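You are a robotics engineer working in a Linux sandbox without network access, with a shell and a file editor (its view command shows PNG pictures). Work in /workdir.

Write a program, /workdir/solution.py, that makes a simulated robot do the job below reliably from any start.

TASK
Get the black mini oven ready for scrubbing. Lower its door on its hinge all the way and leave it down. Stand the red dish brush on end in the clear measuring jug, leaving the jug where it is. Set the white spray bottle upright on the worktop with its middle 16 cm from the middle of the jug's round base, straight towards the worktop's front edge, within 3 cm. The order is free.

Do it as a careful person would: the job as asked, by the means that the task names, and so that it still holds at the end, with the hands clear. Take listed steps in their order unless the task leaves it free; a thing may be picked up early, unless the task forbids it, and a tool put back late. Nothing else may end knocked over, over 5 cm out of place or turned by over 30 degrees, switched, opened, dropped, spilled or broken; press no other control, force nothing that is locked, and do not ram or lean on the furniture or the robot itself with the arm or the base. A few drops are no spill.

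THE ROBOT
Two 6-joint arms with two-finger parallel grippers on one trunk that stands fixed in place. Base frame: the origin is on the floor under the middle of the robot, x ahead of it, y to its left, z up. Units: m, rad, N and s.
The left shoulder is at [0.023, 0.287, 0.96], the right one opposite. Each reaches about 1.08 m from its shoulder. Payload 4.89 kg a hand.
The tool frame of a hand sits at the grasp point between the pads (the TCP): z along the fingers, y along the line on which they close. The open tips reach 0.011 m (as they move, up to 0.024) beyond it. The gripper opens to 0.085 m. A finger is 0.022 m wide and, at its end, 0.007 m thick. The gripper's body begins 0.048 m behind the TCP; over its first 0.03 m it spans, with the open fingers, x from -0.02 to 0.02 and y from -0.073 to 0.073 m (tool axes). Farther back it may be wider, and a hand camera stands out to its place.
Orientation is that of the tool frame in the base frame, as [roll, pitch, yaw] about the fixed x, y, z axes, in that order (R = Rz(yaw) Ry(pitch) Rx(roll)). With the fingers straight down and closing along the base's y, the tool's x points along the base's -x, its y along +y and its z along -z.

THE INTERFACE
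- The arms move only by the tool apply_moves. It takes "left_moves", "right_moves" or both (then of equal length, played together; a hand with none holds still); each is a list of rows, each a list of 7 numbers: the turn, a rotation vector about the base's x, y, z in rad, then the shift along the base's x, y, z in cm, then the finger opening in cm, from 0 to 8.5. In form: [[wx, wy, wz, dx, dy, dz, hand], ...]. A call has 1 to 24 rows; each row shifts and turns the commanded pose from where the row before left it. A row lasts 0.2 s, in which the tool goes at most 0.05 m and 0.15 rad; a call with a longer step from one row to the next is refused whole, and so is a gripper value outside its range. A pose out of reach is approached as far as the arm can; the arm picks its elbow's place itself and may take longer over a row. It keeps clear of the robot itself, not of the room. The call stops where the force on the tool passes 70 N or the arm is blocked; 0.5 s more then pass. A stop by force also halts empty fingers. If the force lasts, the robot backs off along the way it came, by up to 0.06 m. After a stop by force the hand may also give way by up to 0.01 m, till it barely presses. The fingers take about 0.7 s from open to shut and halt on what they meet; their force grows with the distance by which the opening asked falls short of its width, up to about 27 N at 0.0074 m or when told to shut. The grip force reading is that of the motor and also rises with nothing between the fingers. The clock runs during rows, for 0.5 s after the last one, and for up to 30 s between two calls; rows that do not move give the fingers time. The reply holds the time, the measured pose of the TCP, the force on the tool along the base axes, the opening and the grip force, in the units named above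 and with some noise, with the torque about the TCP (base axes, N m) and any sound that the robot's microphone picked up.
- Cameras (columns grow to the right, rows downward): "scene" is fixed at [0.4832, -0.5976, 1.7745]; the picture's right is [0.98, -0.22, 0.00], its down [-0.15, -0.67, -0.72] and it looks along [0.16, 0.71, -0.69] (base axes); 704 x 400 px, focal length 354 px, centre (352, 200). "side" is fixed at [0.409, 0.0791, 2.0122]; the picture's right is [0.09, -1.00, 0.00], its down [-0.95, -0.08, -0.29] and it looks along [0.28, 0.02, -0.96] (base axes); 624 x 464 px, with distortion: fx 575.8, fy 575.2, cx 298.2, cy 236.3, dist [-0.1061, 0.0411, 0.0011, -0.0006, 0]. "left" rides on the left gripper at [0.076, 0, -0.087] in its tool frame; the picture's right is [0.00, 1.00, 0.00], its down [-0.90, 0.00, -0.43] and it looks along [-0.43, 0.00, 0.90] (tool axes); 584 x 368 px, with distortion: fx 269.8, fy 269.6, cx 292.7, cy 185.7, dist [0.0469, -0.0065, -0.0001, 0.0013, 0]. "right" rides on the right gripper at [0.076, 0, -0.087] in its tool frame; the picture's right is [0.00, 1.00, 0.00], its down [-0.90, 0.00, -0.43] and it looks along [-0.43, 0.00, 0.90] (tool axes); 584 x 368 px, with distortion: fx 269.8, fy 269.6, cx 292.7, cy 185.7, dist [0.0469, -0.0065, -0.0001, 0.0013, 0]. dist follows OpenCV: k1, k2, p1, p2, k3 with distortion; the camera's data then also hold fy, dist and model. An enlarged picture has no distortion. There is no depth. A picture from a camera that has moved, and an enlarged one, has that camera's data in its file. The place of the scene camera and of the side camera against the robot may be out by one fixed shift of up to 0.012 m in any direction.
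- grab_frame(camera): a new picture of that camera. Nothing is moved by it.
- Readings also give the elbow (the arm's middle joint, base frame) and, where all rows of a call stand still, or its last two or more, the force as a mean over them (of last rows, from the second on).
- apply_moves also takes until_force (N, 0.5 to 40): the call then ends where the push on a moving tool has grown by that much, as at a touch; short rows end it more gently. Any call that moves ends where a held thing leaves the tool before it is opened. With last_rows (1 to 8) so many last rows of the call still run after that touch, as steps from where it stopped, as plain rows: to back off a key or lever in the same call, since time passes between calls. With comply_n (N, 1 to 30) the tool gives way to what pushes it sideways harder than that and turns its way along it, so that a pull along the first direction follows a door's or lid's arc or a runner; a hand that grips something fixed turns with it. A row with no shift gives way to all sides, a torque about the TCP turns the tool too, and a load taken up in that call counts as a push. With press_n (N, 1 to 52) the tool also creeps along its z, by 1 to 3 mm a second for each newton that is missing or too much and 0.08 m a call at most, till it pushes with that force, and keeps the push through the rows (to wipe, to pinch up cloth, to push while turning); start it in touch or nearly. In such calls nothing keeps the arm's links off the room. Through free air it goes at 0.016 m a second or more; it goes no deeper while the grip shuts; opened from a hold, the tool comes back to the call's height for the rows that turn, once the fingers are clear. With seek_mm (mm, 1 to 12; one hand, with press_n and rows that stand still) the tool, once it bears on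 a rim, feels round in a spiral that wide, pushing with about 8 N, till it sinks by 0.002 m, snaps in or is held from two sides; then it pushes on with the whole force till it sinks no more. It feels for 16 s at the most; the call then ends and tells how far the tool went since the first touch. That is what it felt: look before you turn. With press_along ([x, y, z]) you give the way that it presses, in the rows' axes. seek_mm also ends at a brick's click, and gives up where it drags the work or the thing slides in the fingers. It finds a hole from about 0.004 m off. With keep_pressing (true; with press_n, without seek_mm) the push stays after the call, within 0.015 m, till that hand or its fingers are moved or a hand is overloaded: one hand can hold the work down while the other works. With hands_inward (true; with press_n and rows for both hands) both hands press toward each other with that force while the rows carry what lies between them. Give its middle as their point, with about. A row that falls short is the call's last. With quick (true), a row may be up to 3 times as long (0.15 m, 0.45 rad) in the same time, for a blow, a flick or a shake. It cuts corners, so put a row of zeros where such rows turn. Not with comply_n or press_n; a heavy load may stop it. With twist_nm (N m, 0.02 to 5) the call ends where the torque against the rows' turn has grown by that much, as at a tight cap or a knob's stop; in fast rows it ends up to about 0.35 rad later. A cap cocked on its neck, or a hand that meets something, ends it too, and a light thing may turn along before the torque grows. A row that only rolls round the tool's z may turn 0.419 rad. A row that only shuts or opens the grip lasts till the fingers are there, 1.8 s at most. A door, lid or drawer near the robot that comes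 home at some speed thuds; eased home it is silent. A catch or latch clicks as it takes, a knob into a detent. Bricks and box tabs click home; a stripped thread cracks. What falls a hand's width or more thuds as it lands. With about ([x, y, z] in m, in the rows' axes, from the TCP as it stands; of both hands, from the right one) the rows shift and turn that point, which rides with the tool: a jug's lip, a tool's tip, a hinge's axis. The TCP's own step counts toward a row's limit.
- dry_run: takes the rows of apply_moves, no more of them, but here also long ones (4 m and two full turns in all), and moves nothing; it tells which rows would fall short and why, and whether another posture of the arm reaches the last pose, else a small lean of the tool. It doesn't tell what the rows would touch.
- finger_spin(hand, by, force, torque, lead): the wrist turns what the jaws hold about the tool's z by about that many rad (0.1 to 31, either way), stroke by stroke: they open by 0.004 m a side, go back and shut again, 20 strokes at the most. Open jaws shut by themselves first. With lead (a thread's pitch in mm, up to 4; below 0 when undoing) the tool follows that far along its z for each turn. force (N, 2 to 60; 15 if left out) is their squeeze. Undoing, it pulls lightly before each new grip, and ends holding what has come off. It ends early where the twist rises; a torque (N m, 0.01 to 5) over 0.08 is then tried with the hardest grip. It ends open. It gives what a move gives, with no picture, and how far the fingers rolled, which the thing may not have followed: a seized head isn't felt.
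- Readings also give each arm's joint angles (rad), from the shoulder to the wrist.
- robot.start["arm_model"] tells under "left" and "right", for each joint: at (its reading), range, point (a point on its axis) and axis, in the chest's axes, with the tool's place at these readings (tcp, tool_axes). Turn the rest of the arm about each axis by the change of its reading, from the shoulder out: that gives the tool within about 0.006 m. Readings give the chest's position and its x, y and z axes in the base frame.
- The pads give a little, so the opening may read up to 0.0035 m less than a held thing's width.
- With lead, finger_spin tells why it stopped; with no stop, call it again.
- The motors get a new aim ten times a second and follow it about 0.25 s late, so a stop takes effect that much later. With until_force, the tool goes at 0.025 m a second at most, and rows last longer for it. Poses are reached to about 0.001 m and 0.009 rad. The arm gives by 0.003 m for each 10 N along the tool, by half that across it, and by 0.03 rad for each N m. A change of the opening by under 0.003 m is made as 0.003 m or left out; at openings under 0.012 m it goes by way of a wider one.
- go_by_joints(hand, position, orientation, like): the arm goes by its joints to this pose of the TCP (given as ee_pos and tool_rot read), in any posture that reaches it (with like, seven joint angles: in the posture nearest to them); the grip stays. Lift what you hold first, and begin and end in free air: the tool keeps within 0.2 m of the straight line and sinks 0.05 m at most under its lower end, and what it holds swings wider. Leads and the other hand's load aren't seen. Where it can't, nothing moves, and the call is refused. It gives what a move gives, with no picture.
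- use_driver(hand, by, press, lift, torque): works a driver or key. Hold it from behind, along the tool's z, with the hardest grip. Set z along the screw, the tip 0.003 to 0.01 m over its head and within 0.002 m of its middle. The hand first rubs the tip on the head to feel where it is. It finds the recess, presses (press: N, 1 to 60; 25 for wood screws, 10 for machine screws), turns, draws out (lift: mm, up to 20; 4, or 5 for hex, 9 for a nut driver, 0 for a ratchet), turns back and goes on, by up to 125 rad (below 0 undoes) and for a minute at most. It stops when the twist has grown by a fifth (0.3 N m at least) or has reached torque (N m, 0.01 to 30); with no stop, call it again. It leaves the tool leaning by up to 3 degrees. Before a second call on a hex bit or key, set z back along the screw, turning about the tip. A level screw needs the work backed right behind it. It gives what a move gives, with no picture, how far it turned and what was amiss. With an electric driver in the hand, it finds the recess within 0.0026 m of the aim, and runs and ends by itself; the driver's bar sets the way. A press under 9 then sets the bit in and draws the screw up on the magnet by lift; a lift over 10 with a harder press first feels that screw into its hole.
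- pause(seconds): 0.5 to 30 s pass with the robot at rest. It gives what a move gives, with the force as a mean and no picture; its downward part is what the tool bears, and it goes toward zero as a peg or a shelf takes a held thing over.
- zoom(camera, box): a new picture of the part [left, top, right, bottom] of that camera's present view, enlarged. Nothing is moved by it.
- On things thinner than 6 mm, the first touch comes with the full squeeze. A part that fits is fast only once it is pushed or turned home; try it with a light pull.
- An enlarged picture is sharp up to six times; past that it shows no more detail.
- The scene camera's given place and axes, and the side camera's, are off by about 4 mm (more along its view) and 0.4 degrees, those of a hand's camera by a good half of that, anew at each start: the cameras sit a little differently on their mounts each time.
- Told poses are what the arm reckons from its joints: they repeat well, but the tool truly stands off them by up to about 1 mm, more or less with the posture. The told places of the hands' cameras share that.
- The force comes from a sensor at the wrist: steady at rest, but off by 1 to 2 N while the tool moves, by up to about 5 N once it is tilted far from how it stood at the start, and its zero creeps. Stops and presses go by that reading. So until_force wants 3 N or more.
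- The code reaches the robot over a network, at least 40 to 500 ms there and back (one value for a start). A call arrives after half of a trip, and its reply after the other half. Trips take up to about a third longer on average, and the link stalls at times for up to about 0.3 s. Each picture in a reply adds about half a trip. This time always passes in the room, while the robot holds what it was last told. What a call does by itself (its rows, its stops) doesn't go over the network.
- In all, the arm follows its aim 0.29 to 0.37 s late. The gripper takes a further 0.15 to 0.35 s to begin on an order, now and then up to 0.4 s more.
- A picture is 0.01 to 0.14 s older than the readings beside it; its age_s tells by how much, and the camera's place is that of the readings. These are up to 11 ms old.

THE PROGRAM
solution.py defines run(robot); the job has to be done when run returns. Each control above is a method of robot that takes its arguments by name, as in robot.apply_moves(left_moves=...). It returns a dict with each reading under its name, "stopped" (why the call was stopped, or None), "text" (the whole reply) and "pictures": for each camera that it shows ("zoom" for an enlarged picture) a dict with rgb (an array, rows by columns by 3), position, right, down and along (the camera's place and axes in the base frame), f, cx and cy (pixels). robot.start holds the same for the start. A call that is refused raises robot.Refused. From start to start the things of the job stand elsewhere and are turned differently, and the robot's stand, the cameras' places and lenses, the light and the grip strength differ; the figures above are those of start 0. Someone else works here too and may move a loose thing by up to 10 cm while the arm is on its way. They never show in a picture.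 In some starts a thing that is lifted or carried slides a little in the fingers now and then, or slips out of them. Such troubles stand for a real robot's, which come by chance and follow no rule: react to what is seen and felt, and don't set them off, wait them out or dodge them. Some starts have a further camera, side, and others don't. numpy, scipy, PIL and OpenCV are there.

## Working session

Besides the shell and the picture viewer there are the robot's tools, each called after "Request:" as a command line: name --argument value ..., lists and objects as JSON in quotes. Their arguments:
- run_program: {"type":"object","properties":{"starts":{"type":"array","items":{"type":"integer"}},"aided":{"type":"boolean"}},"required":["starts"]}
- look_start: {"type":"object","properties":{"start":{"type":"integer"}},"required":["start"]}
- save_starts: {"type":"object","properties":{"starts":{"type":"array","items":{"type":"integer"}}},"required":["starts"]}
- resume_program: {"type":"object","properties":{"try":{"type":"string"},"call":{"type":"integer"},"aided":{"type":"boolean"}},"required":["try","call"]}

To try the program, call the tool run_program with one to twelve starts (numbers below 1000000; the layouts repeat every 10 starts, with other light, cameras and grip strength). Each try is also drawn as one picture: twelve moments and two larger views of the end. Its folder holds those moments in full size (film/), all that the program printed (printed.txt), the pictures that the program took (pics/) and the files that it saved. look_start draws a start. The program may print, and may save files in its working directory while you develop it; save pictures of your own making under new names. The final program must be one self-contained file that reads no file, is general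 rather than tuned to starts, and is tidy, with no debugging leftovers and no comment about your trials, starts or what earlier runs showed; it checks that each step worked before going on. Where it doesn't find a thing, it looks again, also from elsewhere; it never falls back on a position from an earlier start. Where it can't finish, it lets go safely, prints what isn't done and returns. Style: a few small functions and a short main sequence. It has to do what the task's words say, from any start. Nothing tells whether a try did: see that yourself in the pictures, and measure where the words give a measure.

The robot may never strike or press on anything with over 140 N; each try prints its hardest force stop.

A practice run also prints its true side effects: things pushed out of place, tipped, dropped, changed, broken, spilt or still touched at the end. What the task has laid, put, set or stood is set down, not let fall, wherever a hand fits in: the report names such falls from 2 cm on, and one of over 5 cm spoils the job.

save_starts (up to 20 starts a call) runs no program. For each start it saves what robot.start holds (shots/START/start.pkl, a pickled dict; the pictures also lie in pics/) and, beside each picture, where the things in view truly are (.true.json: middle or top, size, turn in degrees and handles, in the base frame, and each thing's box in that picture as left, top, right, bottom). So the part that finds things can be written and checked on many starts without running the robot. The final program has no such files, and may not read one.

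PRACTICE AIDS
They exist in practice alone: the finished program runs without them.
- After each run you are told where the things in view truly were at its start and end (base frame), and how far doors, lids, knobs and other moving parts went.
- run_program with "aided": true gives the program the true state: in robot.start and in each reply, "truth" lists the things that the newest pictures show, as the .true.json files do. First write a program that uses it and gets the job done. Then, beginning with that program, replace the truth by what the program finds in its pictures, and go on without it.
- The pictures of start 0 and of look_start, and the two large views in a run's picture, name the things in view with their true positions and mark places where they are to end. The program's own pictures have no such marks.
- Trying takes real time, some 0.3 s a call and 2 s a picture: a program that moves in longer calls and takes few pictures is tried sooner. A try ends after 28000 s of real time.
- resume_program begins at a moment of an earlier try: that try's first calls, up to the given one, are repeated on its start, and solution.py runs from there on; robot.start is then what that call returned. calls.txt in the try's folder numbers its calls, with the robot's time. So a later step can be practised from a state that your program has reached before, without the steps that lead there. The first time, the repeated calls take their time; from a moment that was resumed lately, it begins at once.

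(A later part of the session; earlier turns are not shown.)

```bash
cd /workdir && ls runs | tail -30; grep -v "truth\|^move" runs/014_start34/log.txt | cut -c1-220
```

```text
007_start0
007_start3
007_start6
008_start20
008_start21
008_start22
008_start23
008_start24
008_start25
008_start26
008_start27
008_start28
008_start29
009_start24
009_start25
009_start26
009_start27
010_start26
011_start26
012_start26
013_start30
013_start31
014_start32
014_start33
014_start34
014_start35
014_start36
014_start37
014_start38
014_start39
  search oven [0.726 0.319 0.   ] 0.134 0.5862
post right (-0.29, -0.34, 1.37) [0. 0. 0.]
post left (-0.33, 0.04, 1.36) [0. 0. 0.]
  search oven [0.726 0.319 0.   ] 0.3 0.7244
post right (-0.29, -0.34, 1.37) [0. 0. 0.]
post left (-0.36, -0.02, 1.36) [0. 0. 0.]
post right (-0.29, -0.64, 1.37) [0. 0. 0.]
  search bottle [0.916 0.036 0.91 ] yaw 91.3746 up 1.0 share 0.8567 found 0.0224 [1.    0.539 0.488 0.029 0.075]
  search brush [0.624 0.153 0.93 ] yaw 146.7976 up 1.0 share 0.8641 found 0.0197 [1.    0.741 0.728 0.78  0.676]
  search jug [ 0.886 -0.154  0.91 ] -81.0 0.9036 0.5262
DUE ['stand_brush', 'place_bottle', 'lower_door']
brush grip right 0.03 0.0 0.0 0.0 0.0392 0.0
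  still brush 0.8652 0.0141
  still bottle 0.7373 0.0136
  still brush 0.883 0.0162
  still bottle 0.7295 0.0144
  still brush 0.8846 0.0193
  still bottle 0.7052 0.0208
  still brush 0.8865 0.0231
  still bottle 0.6245 0.0158
  still brush 0.9081 0.0259
  still bottle 0.0 0.001
  near brush 0.912 0.0306 [0.626 0.156 0.93 ] 146.8499 change 0.0035
  near brush 0.9446 0.04 [0.627 0.155 0.93 ] 147.2744 change 0.0016
TROUBLE the brush slipped out
post right (-0.29, -0.34, 1.37) [0. 0. 0.]
post left (-0.36, -0.02, 1.36) [0. 0. 0.]
post right (-0.29, -0.64, 1.37) [0. 0. 0.]
  search bottle [0.915 0.035 0.91 ] yaw 89.9407 up 1.0 share 0.8576 found 0.0224 [1.    0.476 0.485 0.029 0.08 ]
  search brush [0.624 0.159 0.93 ] yaw 146.828 up 1.0 share 0.8729 found 0.0197 [1.    0.722 0.741 0.746 0.699]
  search jug [ 0.885 -0.153  0.91 ] -84.0 0.9115 0.8633
DUE ['stand_brush', 'place_bottle', 'lower_door']
brush grip right 0.03 0.0 0.0 0.0 0.0392 0.0
  still brush 0.8601 0.0138
  still bottle 0.7254 0.0136
  still brush 0.8828 0.0159
  still bottle 0.7426 0.0147
  still brush 0.8863 0.0191
  still bottle 0.7251 0.0212
  still brush 0.8957 0.0228
  still bottle 0.6093 0.0159
  still brush 0.9055 0.0257
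  still bottle 0.0 0.001
  near brush 0.9173 0.0303 [0.627 0.161 0.93 ] 147.0478 change 0.0039
  near brush 0.94 0.0401 [0.627 0.161 0.93 ] 147.3672 change 0.0003
  still bottle 0.0 0.001
  held brush True share 0.6631 0.8375 at [0.625 0.164 0.965] 15.2369
  jug still -0.0962
post left (-0.24, -0.02, 1.47) [0. 0. 0.]
post left (-0.36, -0.02, 1.36) [0. 0. 0.]
  search jug [ 0.89  -0.156  0.91 ] 108.0 0.4244 0.6822
set down [0.637 0.068 0.93 ] 150.3 0.0555
route right gap 0.012 cost 0.3063 [0.601 0.177 0.98  0.6   0.146 0.995 0.61  0.103 0.976 0.61  0.082 0.978]
  still bottle 0.1765 0.0012
  held brush False share 0.8338 0.8533 at [0.624 0.132 0.98 ] 13.4277
  still bottle 0.5012 0.0045
  held brush False share 0.8354 0.8513 at [0.636 0.09  0.964] 6.7364
  still bottle 0.5613 0.0059
  held brush False share 0.8296 0.8374 at [0.637 0.071 0.971] 1.822
  jug still 0.1209
post left (-0.24, -0.02, 1.47) [0. 0. 0.]
post left (-0.36, -0.02, 1.36) [0. 0. 0.]
  search jug [ 0.885 -0.149  0.91 ] -87.0 0.5175 0.6507
set down [0.637 0.068 0.93 ] 150.3 0.0555
floor [0.    0.    0.004]
post right (-0.29, -0.34, 1.37) [0. 0. 0.]
post left (-0.36, -0.02, 1.36) [0. 0. 0.]
post right (-0.29, -0.64, 1.37) [0. 0. 0.]
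  search bottle [0.916 0.036 0.91 ] yaw 92.2139 up 1.0 share 0.8405 found 0.022 [1.    0.55  0.482 0.031 0.024]
  search brush [0.636 0.068 0.93 ] yaw 150.9106 up 1.0 share 0.8558 found 0.0232 [1.    0.721 0.657 0.715 0.646]
  search jug [ 0.885 -0.154  0.91 ] -78.0 0.892 0.8199
DUE ['stand_brush', 'place_bottle', 'lower_door']
brush grip right -0.083 15.0 -12.0 0.0 0.0372 0.025
  still brush 0.8722 0.0175
  still bottle 0.6444 0.0102
  still brush 0.8887 0.0201
  still bottle 0.5341 0.0097
  still brush 0.8988 0.0208
  still bottle 0.5324 0.0109
  still brush 0.8984 0.0244
  still bottle 0.6044 0.0079
  near brush 0.8727 0.0245 [0.641 0.067 0.93 ] 151.2873 change 0.0057
  near brush 0.8997 0.027 [0.641 0.067 0.93 ] 151.0385 change 0.0011
TROUBLE the brush slipped out
post right (-0.29, -0.34, 1.37) [0. 0. 0.]
post left (-0.36, -0.02, 1.36) [0. 0. 0.]
post right (-0.29, -0.64, 1.37) [0. 0. 0.]
  search bottle [0.915 0.037 0.91 ] yaw 92.7564 up 1.0 share 0.8497 found 0.0223 [1.    0.48  0.471 0.024 0.081]
  search brush [0.644 0.082 0.93 ] yaw 158.2801 up 1.0 share 0.8626 found 0.0232 [1.    0.71  0.652 0.72  0.571]
  search jug [ 0.887 -0.153  0.91 ] -81.0 0.8938 0.8307
DUE ['stand_brush', 'place_bottle', 'lower_door']
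brush grip right -0.083 15.0 -12.0 0.0 0.0094 0.025
route right gap 0.026 cost 0.6348 [ 0.527 -0.278  1.307  0.608 -0.198  1.22   0.687 -0.07   1.083  0.74   0.019  1.027]
  still brush 0.8655 0.0166
  still bottle 0.7603 0.0113
  still brush 0.8837 0.0179
  still bottle 0.6645 0.0087
  still brush 0.8902 0.0206
  still bottle 0.5753 0.0107
  still brush 0.9001 0.0212
  still bottle 0.5517 0.0083
  still brush 0.9135 0.0242
  still bottle 0.6443 0.011
  near brush 0.8928 0.0242 [0.646 0.082 0.93 ] 158.8379 change 0.0028
  near brush 0.9028 0.0276 [0.648 0.081 0.93 ] 158.749 change 0.002
TROUBLE the brush slipped out
post right (-0.29, -0.34, 1.37) [0. 0. 0.]
route right gap 0.0297 cost 0.4512 [ 0.741  0.025  1.048  0.66  -0.033  1.129  0.593 -0.035  1.238  0.531 -0.034  1.303]
post left (-0.36, -0.02, 1.36) [0. 0. 0.]
post right (-0.29, -0.64, 1.37) [0. 0. 0.]
  search bottle [0.915 0.036 0.91 ] yaw 91.8579 up 1.0 share 0.8526 found 0.0224 [1.    0.5   0.482 0.037 0.067]
  search brush [0.645 0.089 0.93 ] yaw 162.52 up 1.0 share 0.8738 found 0.0234 [1.    0.697 0.613 0.734 0.638]
  search jug [ 0.885 -0.153  0.91 ] -81.0 0.9027 0.8105
DUE ['stand_brush', 'place_bottle', 'lower_door']
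brush grip right 0.0 -25.0 0.0 0.0 0.0287 0.0
  still brush 0.8797 0.0174
  still bottle 0.7565 0.0127
  still brush 0.8954 0.0202
  still bottle 0.7918 0.0144
  still brush 0.9012 0.0235
  still bottle 0.7482 0.02
  still brush 0.8722 0.0324
  still bottle 0.7146 0.0253
  near brush 0.8851 0.0378 [0.645 0.092 0.93 ] 162.8462 change 0.0033
  near brush 0.8969 0.0498 [0.646 0.091 0.93 ] 162.1942 change 0.0024
  still bottle 0.6097 0.0184
  held brush False share 0.873 0.8797 at [0.641 0.095 0.975] 2.0812
  jug still 0.0802
post left (-0.24, -0.02, 1.47) [0. 0. 0.]
post left (-0.36, -0.02, 1.36) [0. 0. 0.]
  search jug [ 0.889 -0.155  0.91 ] 108.0 0.521 0.5298
set down [0.637 0.068 0.93 ] 150.3 0.0322
route right gap 0.0259 cost 0.0945 [0.644 0.091 0.978 0.641 0.084 0.978 0.638 0.077 0.978 0.636 0.07  0.978]
  still bottle 0.6876 0.0135
  held brush False share 0.8564 0.846 at [0.644 0.083 0.973] 2.0114
  still bottle 0.6858 0.0089
  held brush False share 0.8352 0.8482 at [0.639 0.075 0.971] 4.397
  still bottle 0.6162 0.0057
  held brush True share 0.5389 0.6585 at [0.626 0.076 0.981] 6.8824
  jug still 0.1479
post left (-0.24, -0.02, 1.47) [0. 0. 0.]
post left (-0.36, -0.02, 1.36) [0. 0. 0.]
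  search jug [ 0.887 -0.152  0.91 ] -87.0 0.5393 0.6179
set down [0.637 0.068 0.93 ] 150.3 0.0256
  still bottle 0.6111 0.0058
  held brush False share 0.9846 0.8262 at [0.635 0.071 0.964] 1.5898
  jug still 0.4667
post left (-0.24, -0.02, 1.47) [0. 0. 0.]
post left (-0.36, -0.02, 1.36) [0. 0. 0.]
  search jug [ 0.886 -0.152  0.91 ] -84.0 0.7071 0.682
set down [0.637 0.068 0.93 ] 150.3 0.0256
floor [0.001 0.    0.007]
post right (-0.29, -0.34, 1.37) [0. 0. 0.]
route right gap 0.0291 cost 0.4295 [ 0.615  0.081  0.995  0.59   0.047  1.077  0.559  0.006  1.196  0.531 -0.034  1.303]
post left (-0.36, -0.02, 1.36) [0. 0. 0.]
post right (-0.29, -0.64, 1.37) [0. 0. 0.]
  search bottle [0.915 0.036 0.91 ] yaw 92.8986 up 1.0 share 0.8433 found 0.0223 [1.    0.509 0.492 0.037 0.066]
  search brush [0.651 0.061 0.93 ] yaw 150.3953 up 1.0 share 0.8553 found 0.0228 [1.    0.705 0.665 0.717 0.643]
  search jug [ 0.886 -0.154  0.91 ] -81.0 0.8978 0.8504
DUE ['place_bottle', 'lower_door']
bottle grip 325.0 20.0 180.0 0.0294 0.0077
route right gap 0.0409 cost 0.87 [ 0.526 -0.279  1.308  0.533 -0.274  1.307  0.794 -0.061  1.156  0.867 -0.041  1.138]
  still brush 0.8491 0.0157
  still bottle 0.5998 0.0096
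  still brush 0.8643 0.0169
  still bottle 0.6327 0.0111
  still brush 0.8744 0.0182
  still bottle 0.7365 0.0168
  still brush 0.878 0.0194
  still bottle 0.7579 0.0192
  still brush 0.8814 0.0184
  still bottle 0.7385 0.0203
  still brush 0.6907 0.014
  still bottle 0.7319 0.0218
  still brush 0.8072 0.0083
  still bottle 0.6708 0.0231
  near bottle 0.6972 0.0132 [0.921 0.034 0.91 ] 90.2756 change 0.0092
  near bottle 0.6902 0.012 [0.921 0.032 0.91 ] 90.0387 change 0.0017
  still brush 0.8164 0.0084
  held bottle False share 0.6565 0.6769 at [0.917 0.033 0.928] 1.7876
  jug still 0.816
set down [ 0.726 -0.155  0.91 ] 89.995 0.04
route right gap 0.012 cost 0.8486 [ 0.918  0.027  1.125  0.785 -0.029  1.164  0.666 -0.097  1.175  0.722 -0.16   1.126]
  still brush 0.7037 0.0092
  held bottle False share 0.7649 0.781 at [ 0.782 -0.023  0.966] 2.3958
  still brush 0.4104 0.0143
  held bottle False share 0.7705 0.7771 at [ 0.666 -0.092  0.977] 1.3126
  still brush 0.8665 0.0179
  held bottle False share 0.7218 0.7398 at [ 0.722 -0.148  0.926] 2.3423
  jug still 0.8884
set down [ 0.726 -0.155  0.91 ] 89.74 0.04
floor [0. 0. 0.]
post right (-0.29, -0.34, 1.37) [0. 0. 0.]
route right gap 0.0364 cost 0.7028 [ 0.681 -0.216  1.108  0.565 -0.181  1.185  0.542 -0.045  1.296  0.531 -0.034  1.303]
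post left (-0.36, -0.02, 1.36) [0. 0. 0.]
post right (-0.29, -0.64, 1.37) [0. 0. 0.]
  search bottle [ 0.722 -0.154  0.91 ] yaw 91.975 up 1.0 share 0.8627 found 0.0266 [1.    0.098 0.266 0.096 0.015]
  search brush [0.649 0.062 0.93 ] yaw 150.3287 up 1.0 share 0.8577 found 0.023 [1.    0.713 0.654 0.714 0.653]
  search jug [ 0.887 -0.154  0.91 ] -84.0 0.7539 0.7697
DUE ['lower_door']
post left (-0.36, 0.5, 1.33) [0. 0. 0.]
  search door 1.0 0.7858 0.3224
door plan right [-0.07 10.   90.  ] 0.0158
post left (-0.36, 0.5, 1.33) [-0.14  0.    0.  ]
route left gap 0.012 cost 0.4268 [0.428 0.723 1.305 0.396 0.728 1.305 0.333 0.721 1.299 0.304 0.736 1.311]
  search door 85.0 0.7321 0.2828
post right (-0.29, -0.34, 1.37) [0. 0. 0.]
route right gap 0.012 cost 1.0136 [ 0.453  0.285  0.935  0.388  0.236  0.995  0.455  0.053  1.18   0.531 -0.034  1.303]
post left (-0.36, -0.02, 1.36) [0. 0. 0.]
post right (-0.29, -0.64, 1.37) [0. 0. 0.]
  search bottle [ 0.722 -0.154  0.91 ] yaw 90.4848 up 1.0 share 0.8788 found 0.0271 [1.    0.114 0.057 0.012 0.066]
  search brush [0.649 0.062 0.93 ] yaw 150.5176 up 1.0 share 0.8653 found 0.0232 [1.    0.712 0.661 0.748 0.647]
  search jug [ 0.888 -0.154  0.91 ] -81.0 0.7656 0.7959
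DUE []
```

```bash
cd /workdir && ls runs/014_start34 | head -20; cat runs/014_start34/printed.txt; grep -v "truth" runs/014_start34/log.txt | cut -c1-220 | head -120
```

```text
calls.txt
d001_left_findkitchen.pkl
d002_right_findkitchen.pkl
d003_left_findkitchen.pkl
d004_right_survey.pkl
d005_left_survey.pkl
d006_right_survey.pkl
d007_left_anythingshifted.pkl
d008_right_anythingshifted.pkl
d009_left_anythingshifted.pkl
d010_right_anythingshifted.pkl
d011_left_anythingshifted.pkl
d012_right_anythingshifted.pkl
d013_left_anythingshifted.pkl
d014_right_anythingshifted.pkl
d015_left_anythingshifted.pkl
d016_right_anythingshifted.pkl
d017_left_closein.pkl
d018_right_closein.pkl
d019_left_closein.pkl
trouble: the brush slipped out
trouble: the brush slipped out
trouble: the brush slipped out
not done: the brush does not stand in the jug
move left [0.36 0.36 1.3 ] gap 0.0852 F [ 0.2 -0.7  1.3] None 
move right [ 0.36  -0.12   1.301] gap 0.0852 F [-1.1  1.2 -0.1] None 
  search oven [0.726 0.319 0.   ] 0.134 0.5862
post right (-0.29, -0.34, 1.37) [0. 0. 0.]
move right [ 0.53  -0.034  1.303] gap 0.0852 F [-0.7  0.4 -0.1] None 
post left (-0.33, 0.04, 1.36) [0. 0. 0.]
move left [0.5   0.357 1.311] gap 0.0852 F [ 0.  -0.6  1.3] None 
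  search oven [0.726 0.319 0.   ] 0.3 0.7244
post right (-0.29, -0.34, 1.37) [0. 0. 0.]
post left (-0.36, -0.02, 1.36) [0. 0. 0.]
move left [0.44  0.211 1.334] gap 0.0852 F [0.3 0.3 0.5] None 
post right (-0.29, -0.64, 1.37) [0. 0. 0.]
move right [ 0.526 -0.279  1.307] gap 0.0852 F [-1.3  0.9  0.2] None 
  search bottle [0.916 0.036 0.91 ] yaw 91.3746 up 1.0 share 0.8567 found 0.0224 [1.    0.539 0.488 0.029 0.075]
  search brush [0.624 0.153 0.93 ] yaw 146.7976 up 1.0 share 0.8641 found 0.0197 [1.    0.741 0.728 0.78  0.676]
  search jug [ 0.886 -0.154  0.91 ] -81.0 0.9036 0.5262
DUE ['stand_brush', 'place_bottle', 'lower_door']
brush grip right 0.03 0.0 0.0 0.0 0.0392 0.0
move right [ 0.54  -0.188  1.252] gap 0.0504 F [-0.8  0.6  0. ] None 
  still brush 0.8652 0.0141
  still bottle 0.7373 0.0136
move right [ 0.554 -0.1    1.196] gap 0.0504 F [-0.8  0.2  0.6] None 
  still brush 0.883 0.0162
  still bottle 0.7295 0.0144
move right [ 0.57  -0.01   1.141] gap 0.0504 F [-0.3  0.1  0.5] None 
  still brush 0.8846 0.0193
  still bottle 0.7052 0.0208
move right [0.583 0.079 1.085] gap 0.0504 F [-0.3  0.5  0.3] None 
  still brush 0.8865 0.0231
  still bottle 0.6245 0.0158
move right [0.599 0.17  1.029] gap 0.0504 F [ 0.1 -0.3 -0.1] None 
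  still brush 0.9081 0.0259
  still bottle 0.0 0.001
  near brush 0.912 0.0306 [0.626 0.156 0.93 ] 146.8499 change 0.0035
move right [0.601 0.171 0.98 ] gap 0.0504 F [ 0.3 -0.1 -0.1] None 
  near brush 0.9446 0.04 [0.627 0.155 0.93 ] 147.2744 change 0.0016
move right [0.601 0.171 0.94 ] gap 0.0504 F [-0.1  0.3  0.4] None 
move right [0.601 0.171 0.94 ] gap 0.016 F [0.  0.5 0.2] None 
move right [0.601 0.172 0.98 ] gap 0.0 F [ 0.1  0.  -0.3] stopped in row 7 (right hand): the held thing left the tool; the commanded pose is now the measured one 
TROUBLE the brush slipped out
move right [0.601 0.172 0.979] gap 0.04 F [-0.2  0.2 -0.3] None 
move right [0.601 0.171 1.049] gap 0.04 F [ 0.2  0.2 -0.4] None 
post right (-0.29, -0.34, 1.37) [0. 0. 0.]
move right [ 0.532 -0.033  1.303] gap 0.04 F [-0.3  0.9 -0.7] None 
move right [ 0.531 -0.033  1.303] gap 0.0852 F [-0.4  0.3 -0.5] None 
post left (-0.36, -0.02, 1.36) [0. 0. 0.]
post right (-0.29, -0.64, 1.37) [0. 0. 0.]
move right [ 0.526 -0.279  1.308] gap 0.0852 F [-0.7  0.7  0. ] None 
  search bottle [0.915 0.035 0.91 ] yaw 89.9407 up 1.0 share 0.8576 found 0.0224 [1.    0.476 0.485 0.029 0.08 ]
  search brush [0.624 0.159 0.93 ] yaw 146.828 up 1.0 share 0.8729 found 0.0197 [1.    0.722 0.741 0.746 0.699]
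  search jug [ 0.885 -0.153  0.91 ] -84.0 0.9115 0.8633
DUE ['stand_brush', 'place_bottle', 'lower_door']
brush grip right 0.03 0.0 0.0 0.0 0.0392 0.0
move right [ 0.541 -0.187  1.252] gap 0.0504 F [-0.7  0.1  0.1] None 
  still brush 0.8601 0.0138
  still bottle 0.7254 0.0136
move right [ 0.555 -0.097  1.197] gap 0.0504 F [-1.1  0.1 -0.1] None 
  still brush 0.8828 0.0159
  still bottle 0.7426 0.0147
move right [ 0.569 -0.006  1.141] gap 0.0504 F [-0.3  0.2  0.2] None 
  still brush 0.8863 0.0191
  still bottle 0.7251 0.0212
move right [0.584 0.085 1.085] gap 0.0504 F [-0.7 -0.7  0. ] None 
  still brush 0.8957 0.0228
  still bottle 0.6093 0.0159
move right [0.6   0.175 1.029] gap 0.0504 F [ 0.  -0.1  0. ] None 
  still brush 0.9055 0.0257
  still bottle 0.0 0.001
  near brush 0.9173 0.0303 [0.627 0.161 0.93 ] 147.0478 change 0.0039
move right [0.601 0.177 0.98 ] gap 0.0504 F [-0.1  0.5  0.5] None 
  near brush 0.94 0.0401 [0.627 0.161 0.93 ] 147.3672 change 0.0003
move right [0.601 0.177 0.939] gap 0.0504 F [0.3 0.4 0.1] None 
move right [0.601 0.177 0.94 ] gap 0.016 F [0.5 0.2 0.2] None 
move right [0.601 0.177 0.98 ] gap 0.016 F [-0.4 -0.2 -4.4] None 
  still bottle 0.0 0.001
  held brush True share 0.6631 0.8375 at [0.625 0.164 0.965] 15.2369
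  jug still -0.0962
post left (-0.24, -0.02, 1.47) [0. 0. 0.]
move left [0.544 0.212 1.418] gap 0.0852 F [-0.1  0.5  0.2] None 
post left (-0.36, -0.02, 1.36) [0. 0. 0.]
move left [0.439 0.211 1.333] gap 0.0852 F [-0.5  0.9  1. ] None 
  search jug [ 0.89  -0.156  0.91 ] 108.0 0.4244 0.6822
set down [0.637 0.068 0.93 ] 150.3 0.0555
route right gap 0.012 cost 0.3063 [0.601 0.177 0.98  0.6   0.146 0.995 0.61  0.103 0.976 0.61  0.082 0.978]
move right [0.6   0.146 0.996] gap 0.016 F [ 0.   0.4 -1.1] None 
  still bottle 0.1765 0.0012
  held brush False share 0.8338 0.8533 at [0.624 0.132 0.98 ] 13.4277
move right [0.611 0.102 0.975] gap 0.016 F [ 0.2  0.6 -1.5] None 
  still bottle 0.5012 0.0045
  held brush False share 0.8354 0.8513 at [0.636 0.09  0.964] 6.7364
move right [0.61  0.083 0.978] gap 0.016 F [-0.1  0.5 -1.6] None 
  still bottle 0.5613 0.0059
  held brush False share 0.8296 0.8374 at [0.637 0.071 0.971] 1.822
  jug still 0.1209
post left (-0.24, -0.02, 1.47) [0. 0. 0.]
move left [0.545 0.212 1.42 ] gap 0.0852 F [-0.8  0.4  0.3] None 
post left (-0.36, -0.02, 1.36) [0. 0. 0.]
move left [0.438 0.211 1.333] gap 0.0852 F [-0.3  0.4  0.4] None 
  search jug [ 0.885 -0.149  0.91 ] -87.0 0.5175 0.6507
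set down [0.637 0.068 0.93 ] 150.3 0.0555
move right [0.61  0.082 0.942] gap 0.016 F [ 0.   0.3 -0.6] stopped in row 13 (right hand): the force on the tool changed by as much as was asked; the commanded pose now  
floor [0.    0.    0.004]
move right [0.61  0.082 0.942] gap 0.04 F [-0.2  0.4 -0.6] None 
move right [0.594 0.09  1.01 ] gap 0.04 F [ 0.   0.6 -1.1] None 
post right (-0.29, -0.34, 1.37) [0. 0. 0.]
move right [ 0.531 -0.034  1.303] gap 0.04 F [-0.3  0.7 -0.8] None 
move right [ 0.531 -0.034  1.303] gap 0.0852 F [-0.5  0.4 -0.3] None 
post left (-0.36, -0.02, 1.36) [0. 0. 0.]
post right (-0.29, -0.64, 1.37) [0. 0. 0.]
move right [ 0.525 -0.279  1.308] gap 0.0852 F [-1.3  0.9  0.2] None 
  search bottle [0.916 0.036 0.91 ] yaw 92.2139 up 1.0 share 0.8405 found 0.022 [1.    0.55  0.482 0.031 0.024]
  search brush [0.636 0.068 0.93 ] yaw 150.9106 up 1.0 share 0.8558 found 0.0232 [1.    0.721 0.657 0.715 0.646]
  search jug [ 0.885 -0.154  0.91 ] -78.0 0.892 0.8199
DUE ['stand_brush', 'place_bottle', 'lower_door']
brush grip right -0.083 15.0 -12.0 0.0 0.0372 0.025
move right [ 0.576 -0.21   1.238] gap 0.0504 F [-0.9 -0.1  0.4] None 
  still brush 0.8722 0.0175
  still bottle 0.6444 0.0102
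move right [ 0.624 -0.144  1.168] gap 0.0504 F [-1.1  0.3  0.5] None 
  still brush 0.8887 0.0201
```

```bash
cd /workdir && for d in runs/0*; do if [ -f $d/log.txt ]; then n=$(grep -c "left the tool" $d/log.txt); if [ $n -gt 0 ]; then echo "== $d"; grep -B3 "left the tool" $d/log.txt | grep -v truth | cut -c1-170; fi; fi; done
```

```text
== runs/008_start25
route right gap 0.0282 cost 1.5139 [ 0.763 -0.023  0.976  0.746 -0.016  1.017  0.779 -0.185  1.297  0.804 -0.219  1.29 ]
move right [ 0.746 -0.016  1.017] gap 0.0249 F [-0.4  0.5 -0.3] None 
move right [ 0.755 -0.058  1.087] gap 0.0 F [-0.6  1.1  0.5] stopped in row 4 (right hand): the held thing left the tool; the commanded pose is now the measured one 
TROUBLE the right arm did not get there: stopped in row 4 (right hand): the held thing left the tool; the commanded pose is now the measured one
== runs/008_start26
move right [ 0.924 -0.158  1.144] gap 0.0253 F [4.2 3.1 1.3] None 
move right [ 0.924 -0.158  1.12 ] gap 0.0253 F [3.8 2.3 2.6] stopped in row 9 (right hand): the force on the tool changed by as much as was asked; the commanded pose now 
floor [ 0.    -0.     0.001]
move right [ 0.924 -0.191  1.112] gap 0.0176 F [4.2 3.9 2.4] stopped in row 5 (right hand): the held thing left the tool; the commanded pose is now the measured one 
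TROUBLE the right arm did not get there: stopped in row 5 (right hand): the held thing left the tool; the commanded pose is now the measured one
--
route right gap 0.017 cost 0.9984 [ 0.972  0.079  1.148  0.896 -0.063  1.143  0.734 -0.201  1.142  0.638 -0.364  1.148]
move right [0.934 0.008 1.145] gap 0.0304 F [ 3.3  1.2 -5.1] None 
move right [ 0.901 -0.054  1.143] gap 0.0 F [3.1 0.9 3.3] stopped in row 4 (right hand): the held thing left the tool; the commanded pose is now the measured one 
TROUBLE the right arm did not get there: stopped in row 4 (right hand): the held thing left the tool; the commanded pose is now the measured one
== runs/008_start27
move right [ 0.793 -0.142  1.14 ] gap 0.0248 F [-1.1  2.6 -1.3] None 
move right [ 0.807 -0.165  1.22 ] gap 0.0 F [-2.1  3.3 -1. ] stopped in row 4 (right hand): the held thing left the tool; the commanded pose is now the measured one ['hea
TROUBLE the right arm did not get there: stopped in row 4 (right hand): the held thing left the tool; the commanded pose is now the measured one
== runs/010_start26
BOTTLE gripped [0.976, 0.085, 1.045] -91.0 0 tool [0.972 0.078 1.108] 0.0304 3.4
move right [0.972 0.079 1.123] gap 0.0304 F [ 2.8  0.9 -4.8] None 
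BOTTLE lifted [0.977, 0.085, 1.06] -91.0 0 tool [0.972 0.079 1.123] 0.0304 -4.8
move right [ 0.896 -0.064  1.123] gap 0.0 F [3.2 1.  3.1] stopped in row 7 (right hand): the held thing left the tool; the commanded pose is now the measured one 
STOP stopped in row 7 (right hand): the held thing left the tool; the commanded pose is now the measured one
== runs/012_start26
move right [0.927 0.031 1.159] gap 0.0464 F [ 3.5 -0.2  2.2] stopped in row 3 (right hand): the arm was blocked (forearm on something outside); the commanded pose is now 
move right [0.95  0.05  1.157] gap 0.0477 F [  2.3 -12.6  -1. ] stopped in row 6 (right hand): the arm was blocked (forearm on something outside); the commanded pose is n
move right [0.951 0.051 1.16 ] gap 0.0 F [3.4 0.4 3.1] stopped in row 3 (right hand): the held thing left the tool; the commanded pose is now the measured one 
== runs/014_start32
  still bottle 0.4027 0.009
  held brush False share -0.7869 -0.58 at [ 0.719 -0.16   1.043] 56.9847
move right [ 0.688 -0.203  1.125] gap 0.0 F [1.5 0.7 1.2] stopped in row 1 (right hand): the held thing left the tool; the commanded pose is now the measured one 
--
  still bottle 0.6807 0.0082
  held brush False share -0.3268 0.154 at [ 0.775 -0.189  0.93 ] 153.0183
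move right [ 0.77  -0.284  0.99 ] gap 0.0 F [ 0.9  0.  -1.1] stopped in row 1 (right hand): the held thing left the tool; the commanded pose is now the measured one 
== runs/014_start34
  near brush 0.9446 0.04 [0.627 0.155 0.93 ] 147.2744 change 0.0016
move right [0.601 0.171 0.94 ] gap 0.0504 F [-0.1  0.3  0.4] None 
move right [0.601 0.171 0.94 ] gap 0.016 F [0.  0.5 0.2] None 
move right [0.601 0.172 0.98 ] gap 0.0 F [ 0.1  0.  -0.3] stopped in row 7 (right hand): the held thing left the tool; the commanded pose is now the measured one 
--
  near brush 0.8997 0.027 [0.641 0.067 0.93 ] 151.0385 change 0.0011
move right [0.717 0.019 0.942] gap 0.0504 F [-1.  -0.1  1.6] None 
move right [0.717 0.019 0.941] gap 0.0248 F [-0.8  0.   1.9] None 
move right [0.717 0.019 0.981] gap 0.0 F [-1.  -0.4  0.5] stopped in row 7 (right hand): the held thing left the tool; the commanded pose is now the measured one 
--
  near brush 0.9028 0.0276 [0.648 0.081 0.93 ] 158.749 change 0.002
move right [0.729 0.045 0.942] gap 0.0504 F [-0.7 -0.1  1.2] None 
move right [0.73  0.044 0.944] gap 0.0224 F [-1.2  0.2  3.5] None 
move right [0.73  0.045 0.983] gap 0.0 F [-0.8  0.2  0.4] stopped in row 7 (right hand): the held thing left the tool; the commanded pose is now the measured one 
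== runs/014_start37
  near brush 0.9148 0.0251 [ 0.72  -0.174  0.93 ] -116.9819 change 0.0016
move right [ 0.76  -0.095  0.938] gap 0.0504 F [ 0.2 -0.2 -0.5] None 
move right [ 0.76  -0.095  0.938] gap 0.0248 F [-0.1 -0.2 -1.1] None 
move right [ 0.76  -0.095  0.968] gap 0.0 F [-0.3  0.2 -1. ] stopped in row 6 (right hand): the held thing left the tool; the commanded pose is now the measured one 
--
  still bottle 0.8106 0.0253
  held brush False share 0.8847 0.8967 at [ 0.784 -0.175  1.136] 71.4146
move right [ 0.822 -0.191  1.303] gap 0.0 F [ 0.6 -1.4  0.5] stopped in row 4 (right hand): the held thing left the tool; the commanded pose is now the measured one ['hea
```

```bash
cd /workdir && for s in 32 37 39; do echo "=== $s"; grep -v "truth\|^move\|  still\|^post" runs/014_start$s/log.txt | cut -c1-200; done
```

```text
=== 32
  search oven [0.775 0.268 0.   ] -0.1201 0.8201
  search oven [0.775 0.268 0.   ] -0.1758 0.8709
  search bottle [ 0.946 -0.039  0.91 ] yaw -81.2408 up 1.0 share 0.5738 found 0.017 [ 1.     0.605  0.647  0.022 -0.055]
  search brush [ 0.63  -0.013  0.93 ] yaw 35.9167 up 1.0 share 0.825 found 0.0232 [1.    0.667 0.725 0.743 0.645]
  search jug [ 0.884 -0.218  0.91 ] -87.0 0.8936 0.6129
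DUE ['stand_brush', 'place_bottle', 'lower_door']
brush grip right -0.083 15.0 0.0 0.0 0.0467 0.025
  near brush 0.7503 0.0249 [ 0.63  -0.014  0.93 ] 35.5524 change 0.0016
  near brush 0.7605 0.0275 [ 0.633 -0.012  0.93 ] 36.3982 change 0.0042
  held brush False share 0.7113 0.7212 at [ 0.631 -0.016  0.968] 5.0496
  jug still 0.903
insertion 15 0.045
route right gap 0.0138 cost 2.436 [ 0.561 -0.065  0.977  0.577 -0.185  1.003  0.847 -0.23   1.297  0.878 -0.252  1.295]
  held brush False share 0.7493 0.7728 at [ 0.63  -0.064  0.974] 10.0436
  held brush False share 0.7653 0.7924 at [ 0.62  -0.115  0.984] 18.2686
  held brush False share 0.8345 0.8811 at [ 0.656 -0.119  1.034] 32.1461
  held brush False share -0.7869 -0.58 at [ 0.719 -0.16   1.043] 56.9847
TROUBLE the brush slipped out
  search bottle [ 0.945 -0.039  0.91 ] yaw 93.1232 up 1.0 share 0.8391 found 0.0241 [ 1.     0.025  0.054 -0.035 -0.002]
  search brush [ 0.816 -0.208  0.922] yaw 81.3652 up -0.7626 share 0.8417 found 0.0159 [0.611 0.751 0.596 1.    0.903]
  search jug [ 0.879 -0.217  0.91 ] -84.0 0.6309 0.8939
DUE ['stand_brush', 'place_bottle', 'lower_door']
brush grip right -0.083 40.0 0.0 0.0 0.0261 0.025
  near brush 0.8181 0.0185 [ 0.819 -0.206  0.923] 78.6782 change 0.0164
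  near brush 0.6863 0.0204 [ 0.816 -0.206  0.923] 80.009 change 0.0044
  held brush True share 0.3092 0.5996 at [ 0.807 -0.203  0.947] 155.1689
  jug still 0.7323
insertion 15 0.0492
route right gap 0.012 cost 1.9365 [ 0.798 -0.302  0.978  0.771 -0.284  0.985  0.776 -0.257  1.304  0.849 -0.264  1.304]
  held brush False share -0.3268 0.154 at [ 0.775 -0.189  0.93 ] 153.0183
TROUBLE the brush slipped out
route right gap 0.0423 cost 0.6963 [ 0.777 -0.331  1.041  0.696 -0.254  1.131  0.637 -0.185  1.216  0.577 -0.083  1.303]
  search bottle [ 0.945 -0.039  0.91 ] yaw 92.0449 up 1.0 share 0.828 found 0.0237 [ 1.     0.02   0.072 -0.034 -0.   ]
  search brush [ 0.777 -0.185  0.924] yaw 91.9093 up -0.5555 share 0.7792 found 0.0146 [0.68  0.784 1.    0.656 0.638]
  search jug [ 0.884 -0.218  0.91 ] -87.0 0.8751 0.883
DUE ['stand_brush', 'place_bottle', 'lower_door']
brush grip right -0.083 40.0 0.0 0.0 0.0293 0.025
  near brush 0.7946 0.0159 [ 0.775 -0.188  0.926] 92.8552 change 0.0098
  near brush 0.8485 0.0183 [ 0.776 -0.189  0.925] 93.3295 change 0.0059
TROUBLE the right arm did not get there: stopped in row 4 (right hand): the force on the tool changed by as much as was asked; the commanded pose now lies on the row's line, as far along as the tool g
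  search bottle [ 0.945 -0.039  0.91 ] yaw 91.4552 up 1.0 share 0.8377 found 0.0239 [ 1.     0.019 -0.03   0.069 -0.002]
  search brush [ 0.782 -0.191  0.923] yaw 78.2016 up -0.8619 share 0.667 found 0.0114 [0.885 1.    0.878 0.836 0.815]
  search jug [ 0.883 -0.217  0.91 ] -87.0 0.8733 0.8986
DUE ['stand_brush', 'place_bottle', 'lower_door']
brush grip right -0.083 28.0 0.0 0.0 0.0351 0.025
  near brush 0.5309 0.0191 [ 0.779 -0.188  0.927] 83.0418 change 0.016
  near brush 0.6173 0.0222 [ 0.78  -0.189  0.926] 81.4713 change 0.0047
  held brush True share 0.2765 0.6035 at [ 0.789 -0.196  0.968] 161.1448
  jug still 0.8118
insertion 15 0.047
route right gap 0.0247 cost 1.8965 [ 0.766 -0.282  0.978  0.755 -0.266  0.99   0.755 -0.244  1.293  0.846 -0.258  1.286]
  held brush False share 0.6129 0.6254 at [ 0.773 -0.184  0.976] 162.0585
  held brush False share 0.6085 0.6271 at [ 0.768 -0.181  1.019] 163.4002
  held brush False share 0.5048 0.5394 at [ 0.758 -0.186  1.08 ] 139.3129
  held brush True share 0.4922 0.6019 at [ 0.763 -0.198  1.137] 109.2375
  jug still 0.8635
insertion 15 0.0507
route right gap 0.0292 cost 0.7738 [ 0.755 -0.249  1.217  0.813 -0.238  1.277  0.83  -0.259  1.304  0.86  -0.256  1.298]
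  held brush False share 0.5957 0.6026 at [ 0.827 -0.188  1.195] 101.9476
  held brush False share 0.6484 0.649 at [ 0.85  -0.232  1.213] 92.2938
  held brush False share 0.6186 0.6399 at [ 0.88  -0.235  1.202] 91.8658
  jug still 0.9059
insertion 15 0.0507
floor [-0.001 -0.     0.005]
  search bottle [ 0.946 -0.039  0.91 ] yaw 91.0599 up 1.0 share 0.8301 found 0.0237 [ 1.     0.619  0.581  0.023 -0.037]
  search brush [ 0.857 -0.243  1.03 ] yaw 63.9753 up -0.0077 share 0.6981 found 0.0119 [-0.062  0.919  0.943  0.952  1.   ]
  search jug [ 0.889 -0.222  0.91 ] -87.0 0.9046 0.8358
DUE ['place_bottle', 'lower_door']
bottle grip 315.0 20.0 180.0 0.0313 0.0031
route right gap 0.0382 cost 0.8569 [ 0.571 -0.327  1.308  0.627 -0.285  1.282  0.655 -0.259  1.271  0.883 -0.105  1.138]
  near bottle 0.731 0.0176 [ 0.944 -0.039  0.91 ] 90.6548 change 0.0024
  near bottle 0.7186 0.0167 [ 0.943 -0.04   0.91 ] 89.7567 change 0.0015
  held bottle False share 0.7297 0.7803 at [ 0.937 -0.045  0.928] 2.8402
  jug still 0.8509
set down [ 0.729 -0.221  0.91 ] 89.8036 0.04
route right gap 0.0263 cost 0.4646 [ 0.938 -0.044  1.126  0.775 -0.086  1.127  0.722 -0.207  1.125  0.724 -0.226  1.125]
  held bottle False share 0.7386 0.8286 at [ 0.853 -0.064  0.928] 3.0456
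  held bottle False share 0.7323 0.8299 at [ 0.771 -0.085  0.928] 3.3973
  held bottle False share 0.6853 0.7902 at [ 0.721 -0.207  0.927] 2.5805
  held bottle False share 0.6918 0.7739 at [ 0.723 -0.228  0.928] 3.1298
  jug still 0.8896
set down [ 0.729 -0.221  0.91 ] 89.8355 0.04
floor [0.    0.    0.003]
route right gap 0.0391 cost 0.6993 [ 0.675 -0.276  1.109  0.596 -0.242  1.177  0.583 -0.095  1.294  0.577 -0.083  1.303]
  search bottle [ 0.725 -0.228  0.91 ] yaw 94.1145 up 1.0 share 0.8203 found 0.0236 [1.    0.066 0.042 0.023 0.074]
  search brush [ 0.854 -0.244  1.034] yaw 59.3711 up 0.1173 share 0.6309 found 0.0089 [-0.188  0.97  -0.186  0.938  1.   ]
  search jug [ 0.891 -0.223  0.91 ] -84.0 0.7837 0.6325
DUE ['lower_door']
  search door 0.0 0.7359 0.3362
door plan left [-0.07  0.   90.  ] 0.0134
route left gap 0.012 cost 0.8744 [0.501 0.241 0.935 0.482 0.243 0.957 0.497 0.62  1.284 0.479 0.675 1.304]
  search door 84.0 0.9547 0.2373
  search bottle [ 0.725 -0.228  0.91 ] yaw 94.0784 up 1.0 share 0.8177 found 0.0236 [1.    0.055 0.053 0.023 0.065]
  search brush [ 0.855 -0.245  1.035] yaw 47.1775 up 0.1388 share 0.627 found 0.0087 [-0.192  0.992 -0.195  0.996  1.   ]
  search jug [ 0.891 -0.222  0.91 ] -84.0 0.7796 0.6969
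DUE []
=== 37
  search oven [0.775 0.319 0.   ] 0.0492 0.6793
  search oven [0.775 0.318 0.   ] 0.0441 0.7798
  search bottle [0.967 0.017 0.91 ] yaw 91.3075 up 1.0 share 0.8407 found 0.0231 [1.    0.492 0.615 0.019 0.066]
  search brush [ 0.72  -0.173  0.93 ] yaw -117.1579 up 1.0 share 0.8707 found 0.0224 [1.    0.741 0.723 0.674 0.619]
  search jug [ 0.931 -0.177  0.91 ] -84.0 0.8971 0.5117
DUE ['stand_brush', 'place_bottle', 'lower_door']
brush grip right -0.083 15.0 0.0 0.0 0.0467 0.025
  near brush 0.9016 0.0222 [ 0.721 -0.173  0.93 ] -116.8933 change 0.001
  near brush 0.9148 0.0251 [ 0.72  -0.174  0.93 ] -116.9819 change 0.0016
TROUBLE the brush slipped out
  search bottle [0.97  0.016 0.91 ] yaw 90.3038 up 1.0 share 0.8773 found 0.0238 [ 1.     0.573  0.546  0.013 -0.035]
  search brush [ 0.72  -0.172  0.93 ] yaw -116.0399 up 1.0 share 0.8642 found 0.0223 [1.    0.728 0.749 0.673 0.626]
  search jug [ 0.932 -0.177  0.91 ] -84.0 0.9008 0.8341
DUE ['stand_brush', 'place_bottle', 'lower_door']
brush grip right -0.083 15.0 0.0 0.0 0.0467 0.025
  near brush 0.8999 0.0221 [ 0.72 -0.17  0.93] -116.1382 change 0.0012
  near brush 0.9145 0.0251 [ 0.719 -0.172  0.93 ] -115.9692 change 0.0016
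  held brush False share 0.9063 0.9093 at [ 0.719 -0.168  0.969] 1.8464
  jug still 0.3593
  search jug [ 0.931 -0.176  0.91 ] -6.0 0.4473 0.591
insertion 15 0.0445
route right gap 0.0299 cost 1.6093 [ 0.758 -0.092  0.978  0.759 -0.091  0.98   0.823 -0.191  1.303  0.927 -0.211  1.294]
  held brush False share 0.8862 0.9054 at [ 0.717 -0.172  0.973] 2.2094
  held brush False share 0.8974 0.9209 at [ 0.726 -0.18   1.019] 25.2219
  held brush False share 0.9062 0.9284 at [ 0.751 -0.181  1.072] 48.1189
  held brush False share 0.8847 0.8967 at [ 0.784 -0.175  1.136] 71.4146
TROUBLE the brush slipped out
  search bottle [0.969 0.017 0.91 ] yaw 91.861 up 1.0 share 0.8514 found 0.0233 [1.    0.62  0.558 0.017 0.072]
  search brush [ 0.765 -0.37   0.93 ] yaw 26.8429 up 1.0 share 0.7915 found 0.0172 [1.    0.75  0.747 0.752 0.67 ]
  search jug [ 0.934 -0.178  0.91 ] -84.0 0.8989 0.8165
DUE ['stand_brush', 'place_bottle', 'lower_door']
brush grip right -0.083 15.0 0.0 0.0 0.0467 0.025
  near brush 0.8211 0.0209 [ 0.766 -0.373  0.93 ] 26.6405 change 0.003
  near brush 0.8576 0.0239 [ 0.767 -0.372  0.93 ] 26.8352 change 0.0017
  held brush False share 0.85 0.8727 at [ 0.77  -0.371  0.969] 2.749
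  jug still 0.9057
insertion 15 0.0451
route right gap 0.0299 cost 2.1042 [ 0.688 -0.411  0.978  0.705 -0.347  1.026  0.849 -0.214  1.301  0.928 -0.213  1.294]
  held brush False share 0.8737 0.8992 at [ 0.756 -0.311  0.982] 9.2517
  held brush False share 0.8679 0.8917 at [ 0.731 -0.265  0.992] 17.6179
  held brush False share 0.8634 0.8739 at [ 0.745 -0.237  1.045] 37.1154
  held brush False share 0.8392 0.9011 at [ 0.76  -0.213  1.101] 58.0373
  held brush False share 0.8652 0.9012 at [ 0.799 -0.209  1.153] 73.7961
  held brush False share 0.895 0.9177 at [ 0.849 -0.2    1.212] 89.0635
  held brush False share 0.9045 0.9264 at [ 0.933 -0.194  1.206] 92.5618
  jug still 0.89
insertion 15 0.0451
floor [0.    0.    0.001]
  search bottle [0.969 0.017 0.91 ] yaw 91.7978 up 1.0 share 0.8574 found 0.0234 [1.    0.572 0.567 0.028 0.066]
  search brush [ 0.928 -0.212  1.023] yaw 49.5482 up -0.146 share 0.5846 found 0.0116 [-0.075  0.956  1.     0.985  0.645]
  search jug [ 0.932 -0.177  0.91 ] -81.0 0.8994 0.7251
DUE ['place_bottle', 'lower_door']
bottle grip 325.0 20.0 180.0 0.031 0.0077
route right gap 0.039 cost 0.8685 [ 0.572 -0.279  1.307  0.575 -0.27   1.308  0.862 -0.105  1.164  0.919 -0.059  1.138]
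  near bottle 0.7153 0.0139 [0.971 0.018 0.91 ] 90.8182 change 0.0035
  near bottle 0.7135 0.0129 [0.971 0.017 0.91 ] 89.6275 change 0.0025
  held bottle False share 0.7523 0.7858 at [0.971 0.018 0.926] 0.5872
  jug still 0.8117
set down [ 0.772 -0.177  0.91 ] 89.5809 0.04
route right gap 0.0222 cost 0.4658 [ 0.968  0.011  1.124  0.779 -0.072  1.125  0.751 -0.134  1.127  0.769 -0.182  1.126]
  held bottle False share 0.7569 0.7522 at [ 0.874 -0.026  0.928] 1.2514
  search brush [ 1.037 -0.259  0.976] yaw -32.6544 up -0.0435 share -0.4485 found -0.0008 [2.444 1.366 1.085 1.    1.032]
  held bottle False share 0.7379 0.7854 at [ 0.779 -0.067  0.927] 0.9563
  held bottle False share 0.6734 0.7261 at [ 0.75  -0.128  0.93 ] 1.3233
  held bottle False share 0.676 0.6971 at [ 0.767 -0.175  0.928] 1.6868
  jug still 0.9033
set down [ 0.772 -0.177  0.91 ] 89.5129 0.04
floor [ 0.001 -0.    -0.001]
route right gap 0.04 cost 0.7044 [ 0.729 -0.238  1.108  0.656 -0.216  1.121  0.6   -0.074  1.277  0.579 -0.034  1.303]
  search bottle [ 0.77  -0.179  0.91 ] yaw 91.63 up 1.0 share 0.8236 found 0.0251 [ 1.     0.174  0.041 -0.001  0.055]
  search brush [ 0.927 -0.208  1.019] yaw 70.6458 up -0.495 share 0.6686 found 0.008 [-0.258  1.     0.962  0.897  0.206]
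  search jug [ 0.934 -0.176  0.91 ] -84.0 0.7426 0.6554
DUE ['lower_door']
  search door 0.0 0.749 0.3017
door plan left [-0.07 10.   90.  ] 0.0128
route left gap 0.012 cost 1.1298 [0.503 0.287 0.936 0.453 0.268 1.013 0.451 0.652 1.274 0.478 0.724 1.304]
  search door 85.0 0.9062 0.2805
  search bottle [ 0.771 -0.178  0.91 ] yaw 89.8712 up 1.0 share 0.8293 found 0.0254 [1.    0.19  0.084 0.226 0.027]
  search brush [ 0.927 -0.207  1.019] yaw 74.8834 up -0.4744 share 0.7121 found 0.0089 [-0.235  1.     0.882  0.829  0.248]
  search jug [ 0.932 -0.177  0.91 ] -84.0 0.7229 0.5966
DUE []
=== 39
  search oven [0.822 0.216 0.   ] -0.3481 0.8363
  search oven [0.822 0.216 0.   ] -0.3692 0.8801
  search bottle [ 1.026 -0.126  0.91 ] yaw 92.6734 up 1.0 share 0.7523 found 0.023 [ 1.     0.615  0.616 -0.037  0.018]
  search brush [ 0.728 -0.042  0.93 ] yaw 65.0901 up 1.0 share 0.7259 found 0.0192 [1.    0.813 0.774 0.788 0.733]
  search jug [ 0.963 -0.313  0.91 ] -84.0 0.8128 0.4577
DUE ['stand_brush', 'place_bottle', 'lower_door']
brush grip right -0.083 15.0 0.0 0.0 0.0467 0.025
  near brush 0.7876 0.0248 [ 0.728 -0.043  0.93 ] 64.8715 change 0.0008
  near brush 0.8155 0.0275 [ 0.729 -0.04   0.93 ] 64.8318 change 0.0028
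  held brush False share 0.8656 0.9203 at [ 0.729 -0.041  0.965] 2.9342
  jug still 0.7344
insertion 15 0.0451
route right gap 0.012 cost 2.3721 [ 0.692 -0.12   0.978  0.675 -0.171  0.993  0.922 -0.307  1.277  0.957 -0.347  1.294]
  held brush False share 0.8384 0.9032 at [ 0.679 -0.086  0.974] 5.9915
  held brush False share 0.8393 0.8738 at [ 0.721 -0.116  1.017] 24.4195
  held brush False share 0.7739 0.8514 at [ 0.756 -0.143  1.071] 45.6944
  held brush False share 0.7665 0.839 at [ 0.813 -0.18   1.105] 70.084
  held brush False share 0.8766 0.9211 at [ 0.876 -0.222  1.152] 89.5523
  held brush False share 0.8938 0.9178 at [ 0.943 -0.26   1.204] 108.9483
  held brush False share 0.8889 0.9087 at [ 0.959 -0.331  1.207] 92.5457
  jug still 0.8312
insertion 15 0.0451
floor [ 0.    -0.001 -0.   ]
  search bottle [ 1.025 -0.127  0.91 ] yaw -80.7511 up 1.0 share 0.5406 found 0.0167 [ 1.     0.884  0.901 -0.005 -0.064]
  search brush [ 0.961 -0.343  1.019] yaw 77.5797 up -0.5016 share 0.618 found 0.0083 [-0.476  1.     0.885  0.85   0.623]
  search jug [ 0.964 -0.312  0.91 ] -87.0 0.8225 0.6564
DUE ['place_bottle', 'lower_door']
TROUBLE there is no room to take the bottle
  search bottle [ 1.025 -0.126  0.91 ] yaw 92.5965 up 1.0 share 0.7809 found 0.0239 [ 1.     0.573  0.588 -0.02   0.017]
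  search brush [ 0.962 -0.345  1.019] yaw 72.4645 up -0.497 share 0.6143 found 0.0078 [-0.53   1.     0.822  0.66   0.863]
  search jug [ 0.964 -0.314  0.91 ] -87.0 0.8099 0.5935
DUE ['place_bottle', 'lower_door']
bottle grip 320.0 20.0 180.0 0.0291 0.0056
route right gap 0.0499 cost 0.8565 [ 0.615 -0.379  1.308  0.641 -0.36   1.293  0.764 -0.289  1.232  0.97  -0.199  1.138]
  near bottle 0.558 0.0177 [ 1.025 -0.124  0.91 ] 90.9574 change 0.0033
  near bottle 0.5713 0.0171 [ 1.025 -0.126  0.91 ] 89.7429 change 0.0033
  held bottle False share 0.6377 0.6554 at [ 1.018 -0.126  0.927] 2.4392
  jug still 0.6904
set down [ 0.804 -0.313  0.91 ] 89.7941 0.04
route right gap 0.0376 cost 0.4036 [ 1.021 -0.132  1.125  0.901 -0.132  1.125  0.8   -0.318  1.125  0.8   -0.318  1.125]
  held bottle False share 0.7008 0.7134 at [ 0.898 -0.125  0.927] 2.0223
  search brush [ 1.061 -0.413  0.956] yaw -34.4933 up -0.7767 share -0.0851 found -0.0003 [7.686 3.89  2.739 2.517 1.   ]
  held bottle False share 0.6696 0.6672 at [ 0.849 -0.216  0.928] 2.1017
  held bottle False share 0.6056 0.6368 at [ 0.802 -0.314  0.927] 1.5585
  held bottle False share 0.5896 0.6256 at [ 0.8   -0.311  0.927] 1.4977
  jug still 0.8518
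set down [ 0.804 -0.313  0.91 ] 89.7658 0.04
floor [-0.     0.001  0.   ]
route right gap 0.037 cost 0.7208 [ 0.754 -0.371  1.107  0.704 -0.346  1.131  0.629 -0.186  1.265  0.623 -0.134  1.303]
  search bottle [ 0.806 -0.312  0.91 ] yaw 91.7876 up 1.0 share 0.747 found 0.0209 [ 1.     0.04  -0.001  0.014  0.018]
  search brush [ 0.961 -0.344  1.019] yaw 78.7652 up -0.5025 share 0.5579 found 0.0065 [-0.581  1.     0.269  0.258  0.696]
  search jug [ 0.965 -0.312  0.91 ] -84.0 0.7654 0.5822
DUE ['lower_door']
  search door 0.5 0.7521 0.2829
door plan left [ 0.  0. 90.] 0.0153
route left gap 0.012 cost 0.9822 [0.55  0.26  0.935 0.488 0.244 1.019 0.55  0.601 1.279 0.528 0.625 1.304]
  search door 85.0 0.925 0.2672
  search bottle [ 0.807 -0.31   0.91 ] yaw 91.9889 up 1.0 share 0.7446 found 0.021 [1.    0.003 0.02  0.001 0.091]
  search brush [ 0.96  -0.344  1.019] yaw 77.8559 up -0.4927 share 0.5494 found 0.0063 [-0.617  1.     0.309  0.2   -0.309]
  search jug [ 0.963 -0.311  0.91 ] -87.0 0.7543 0.6186
DUE []
```

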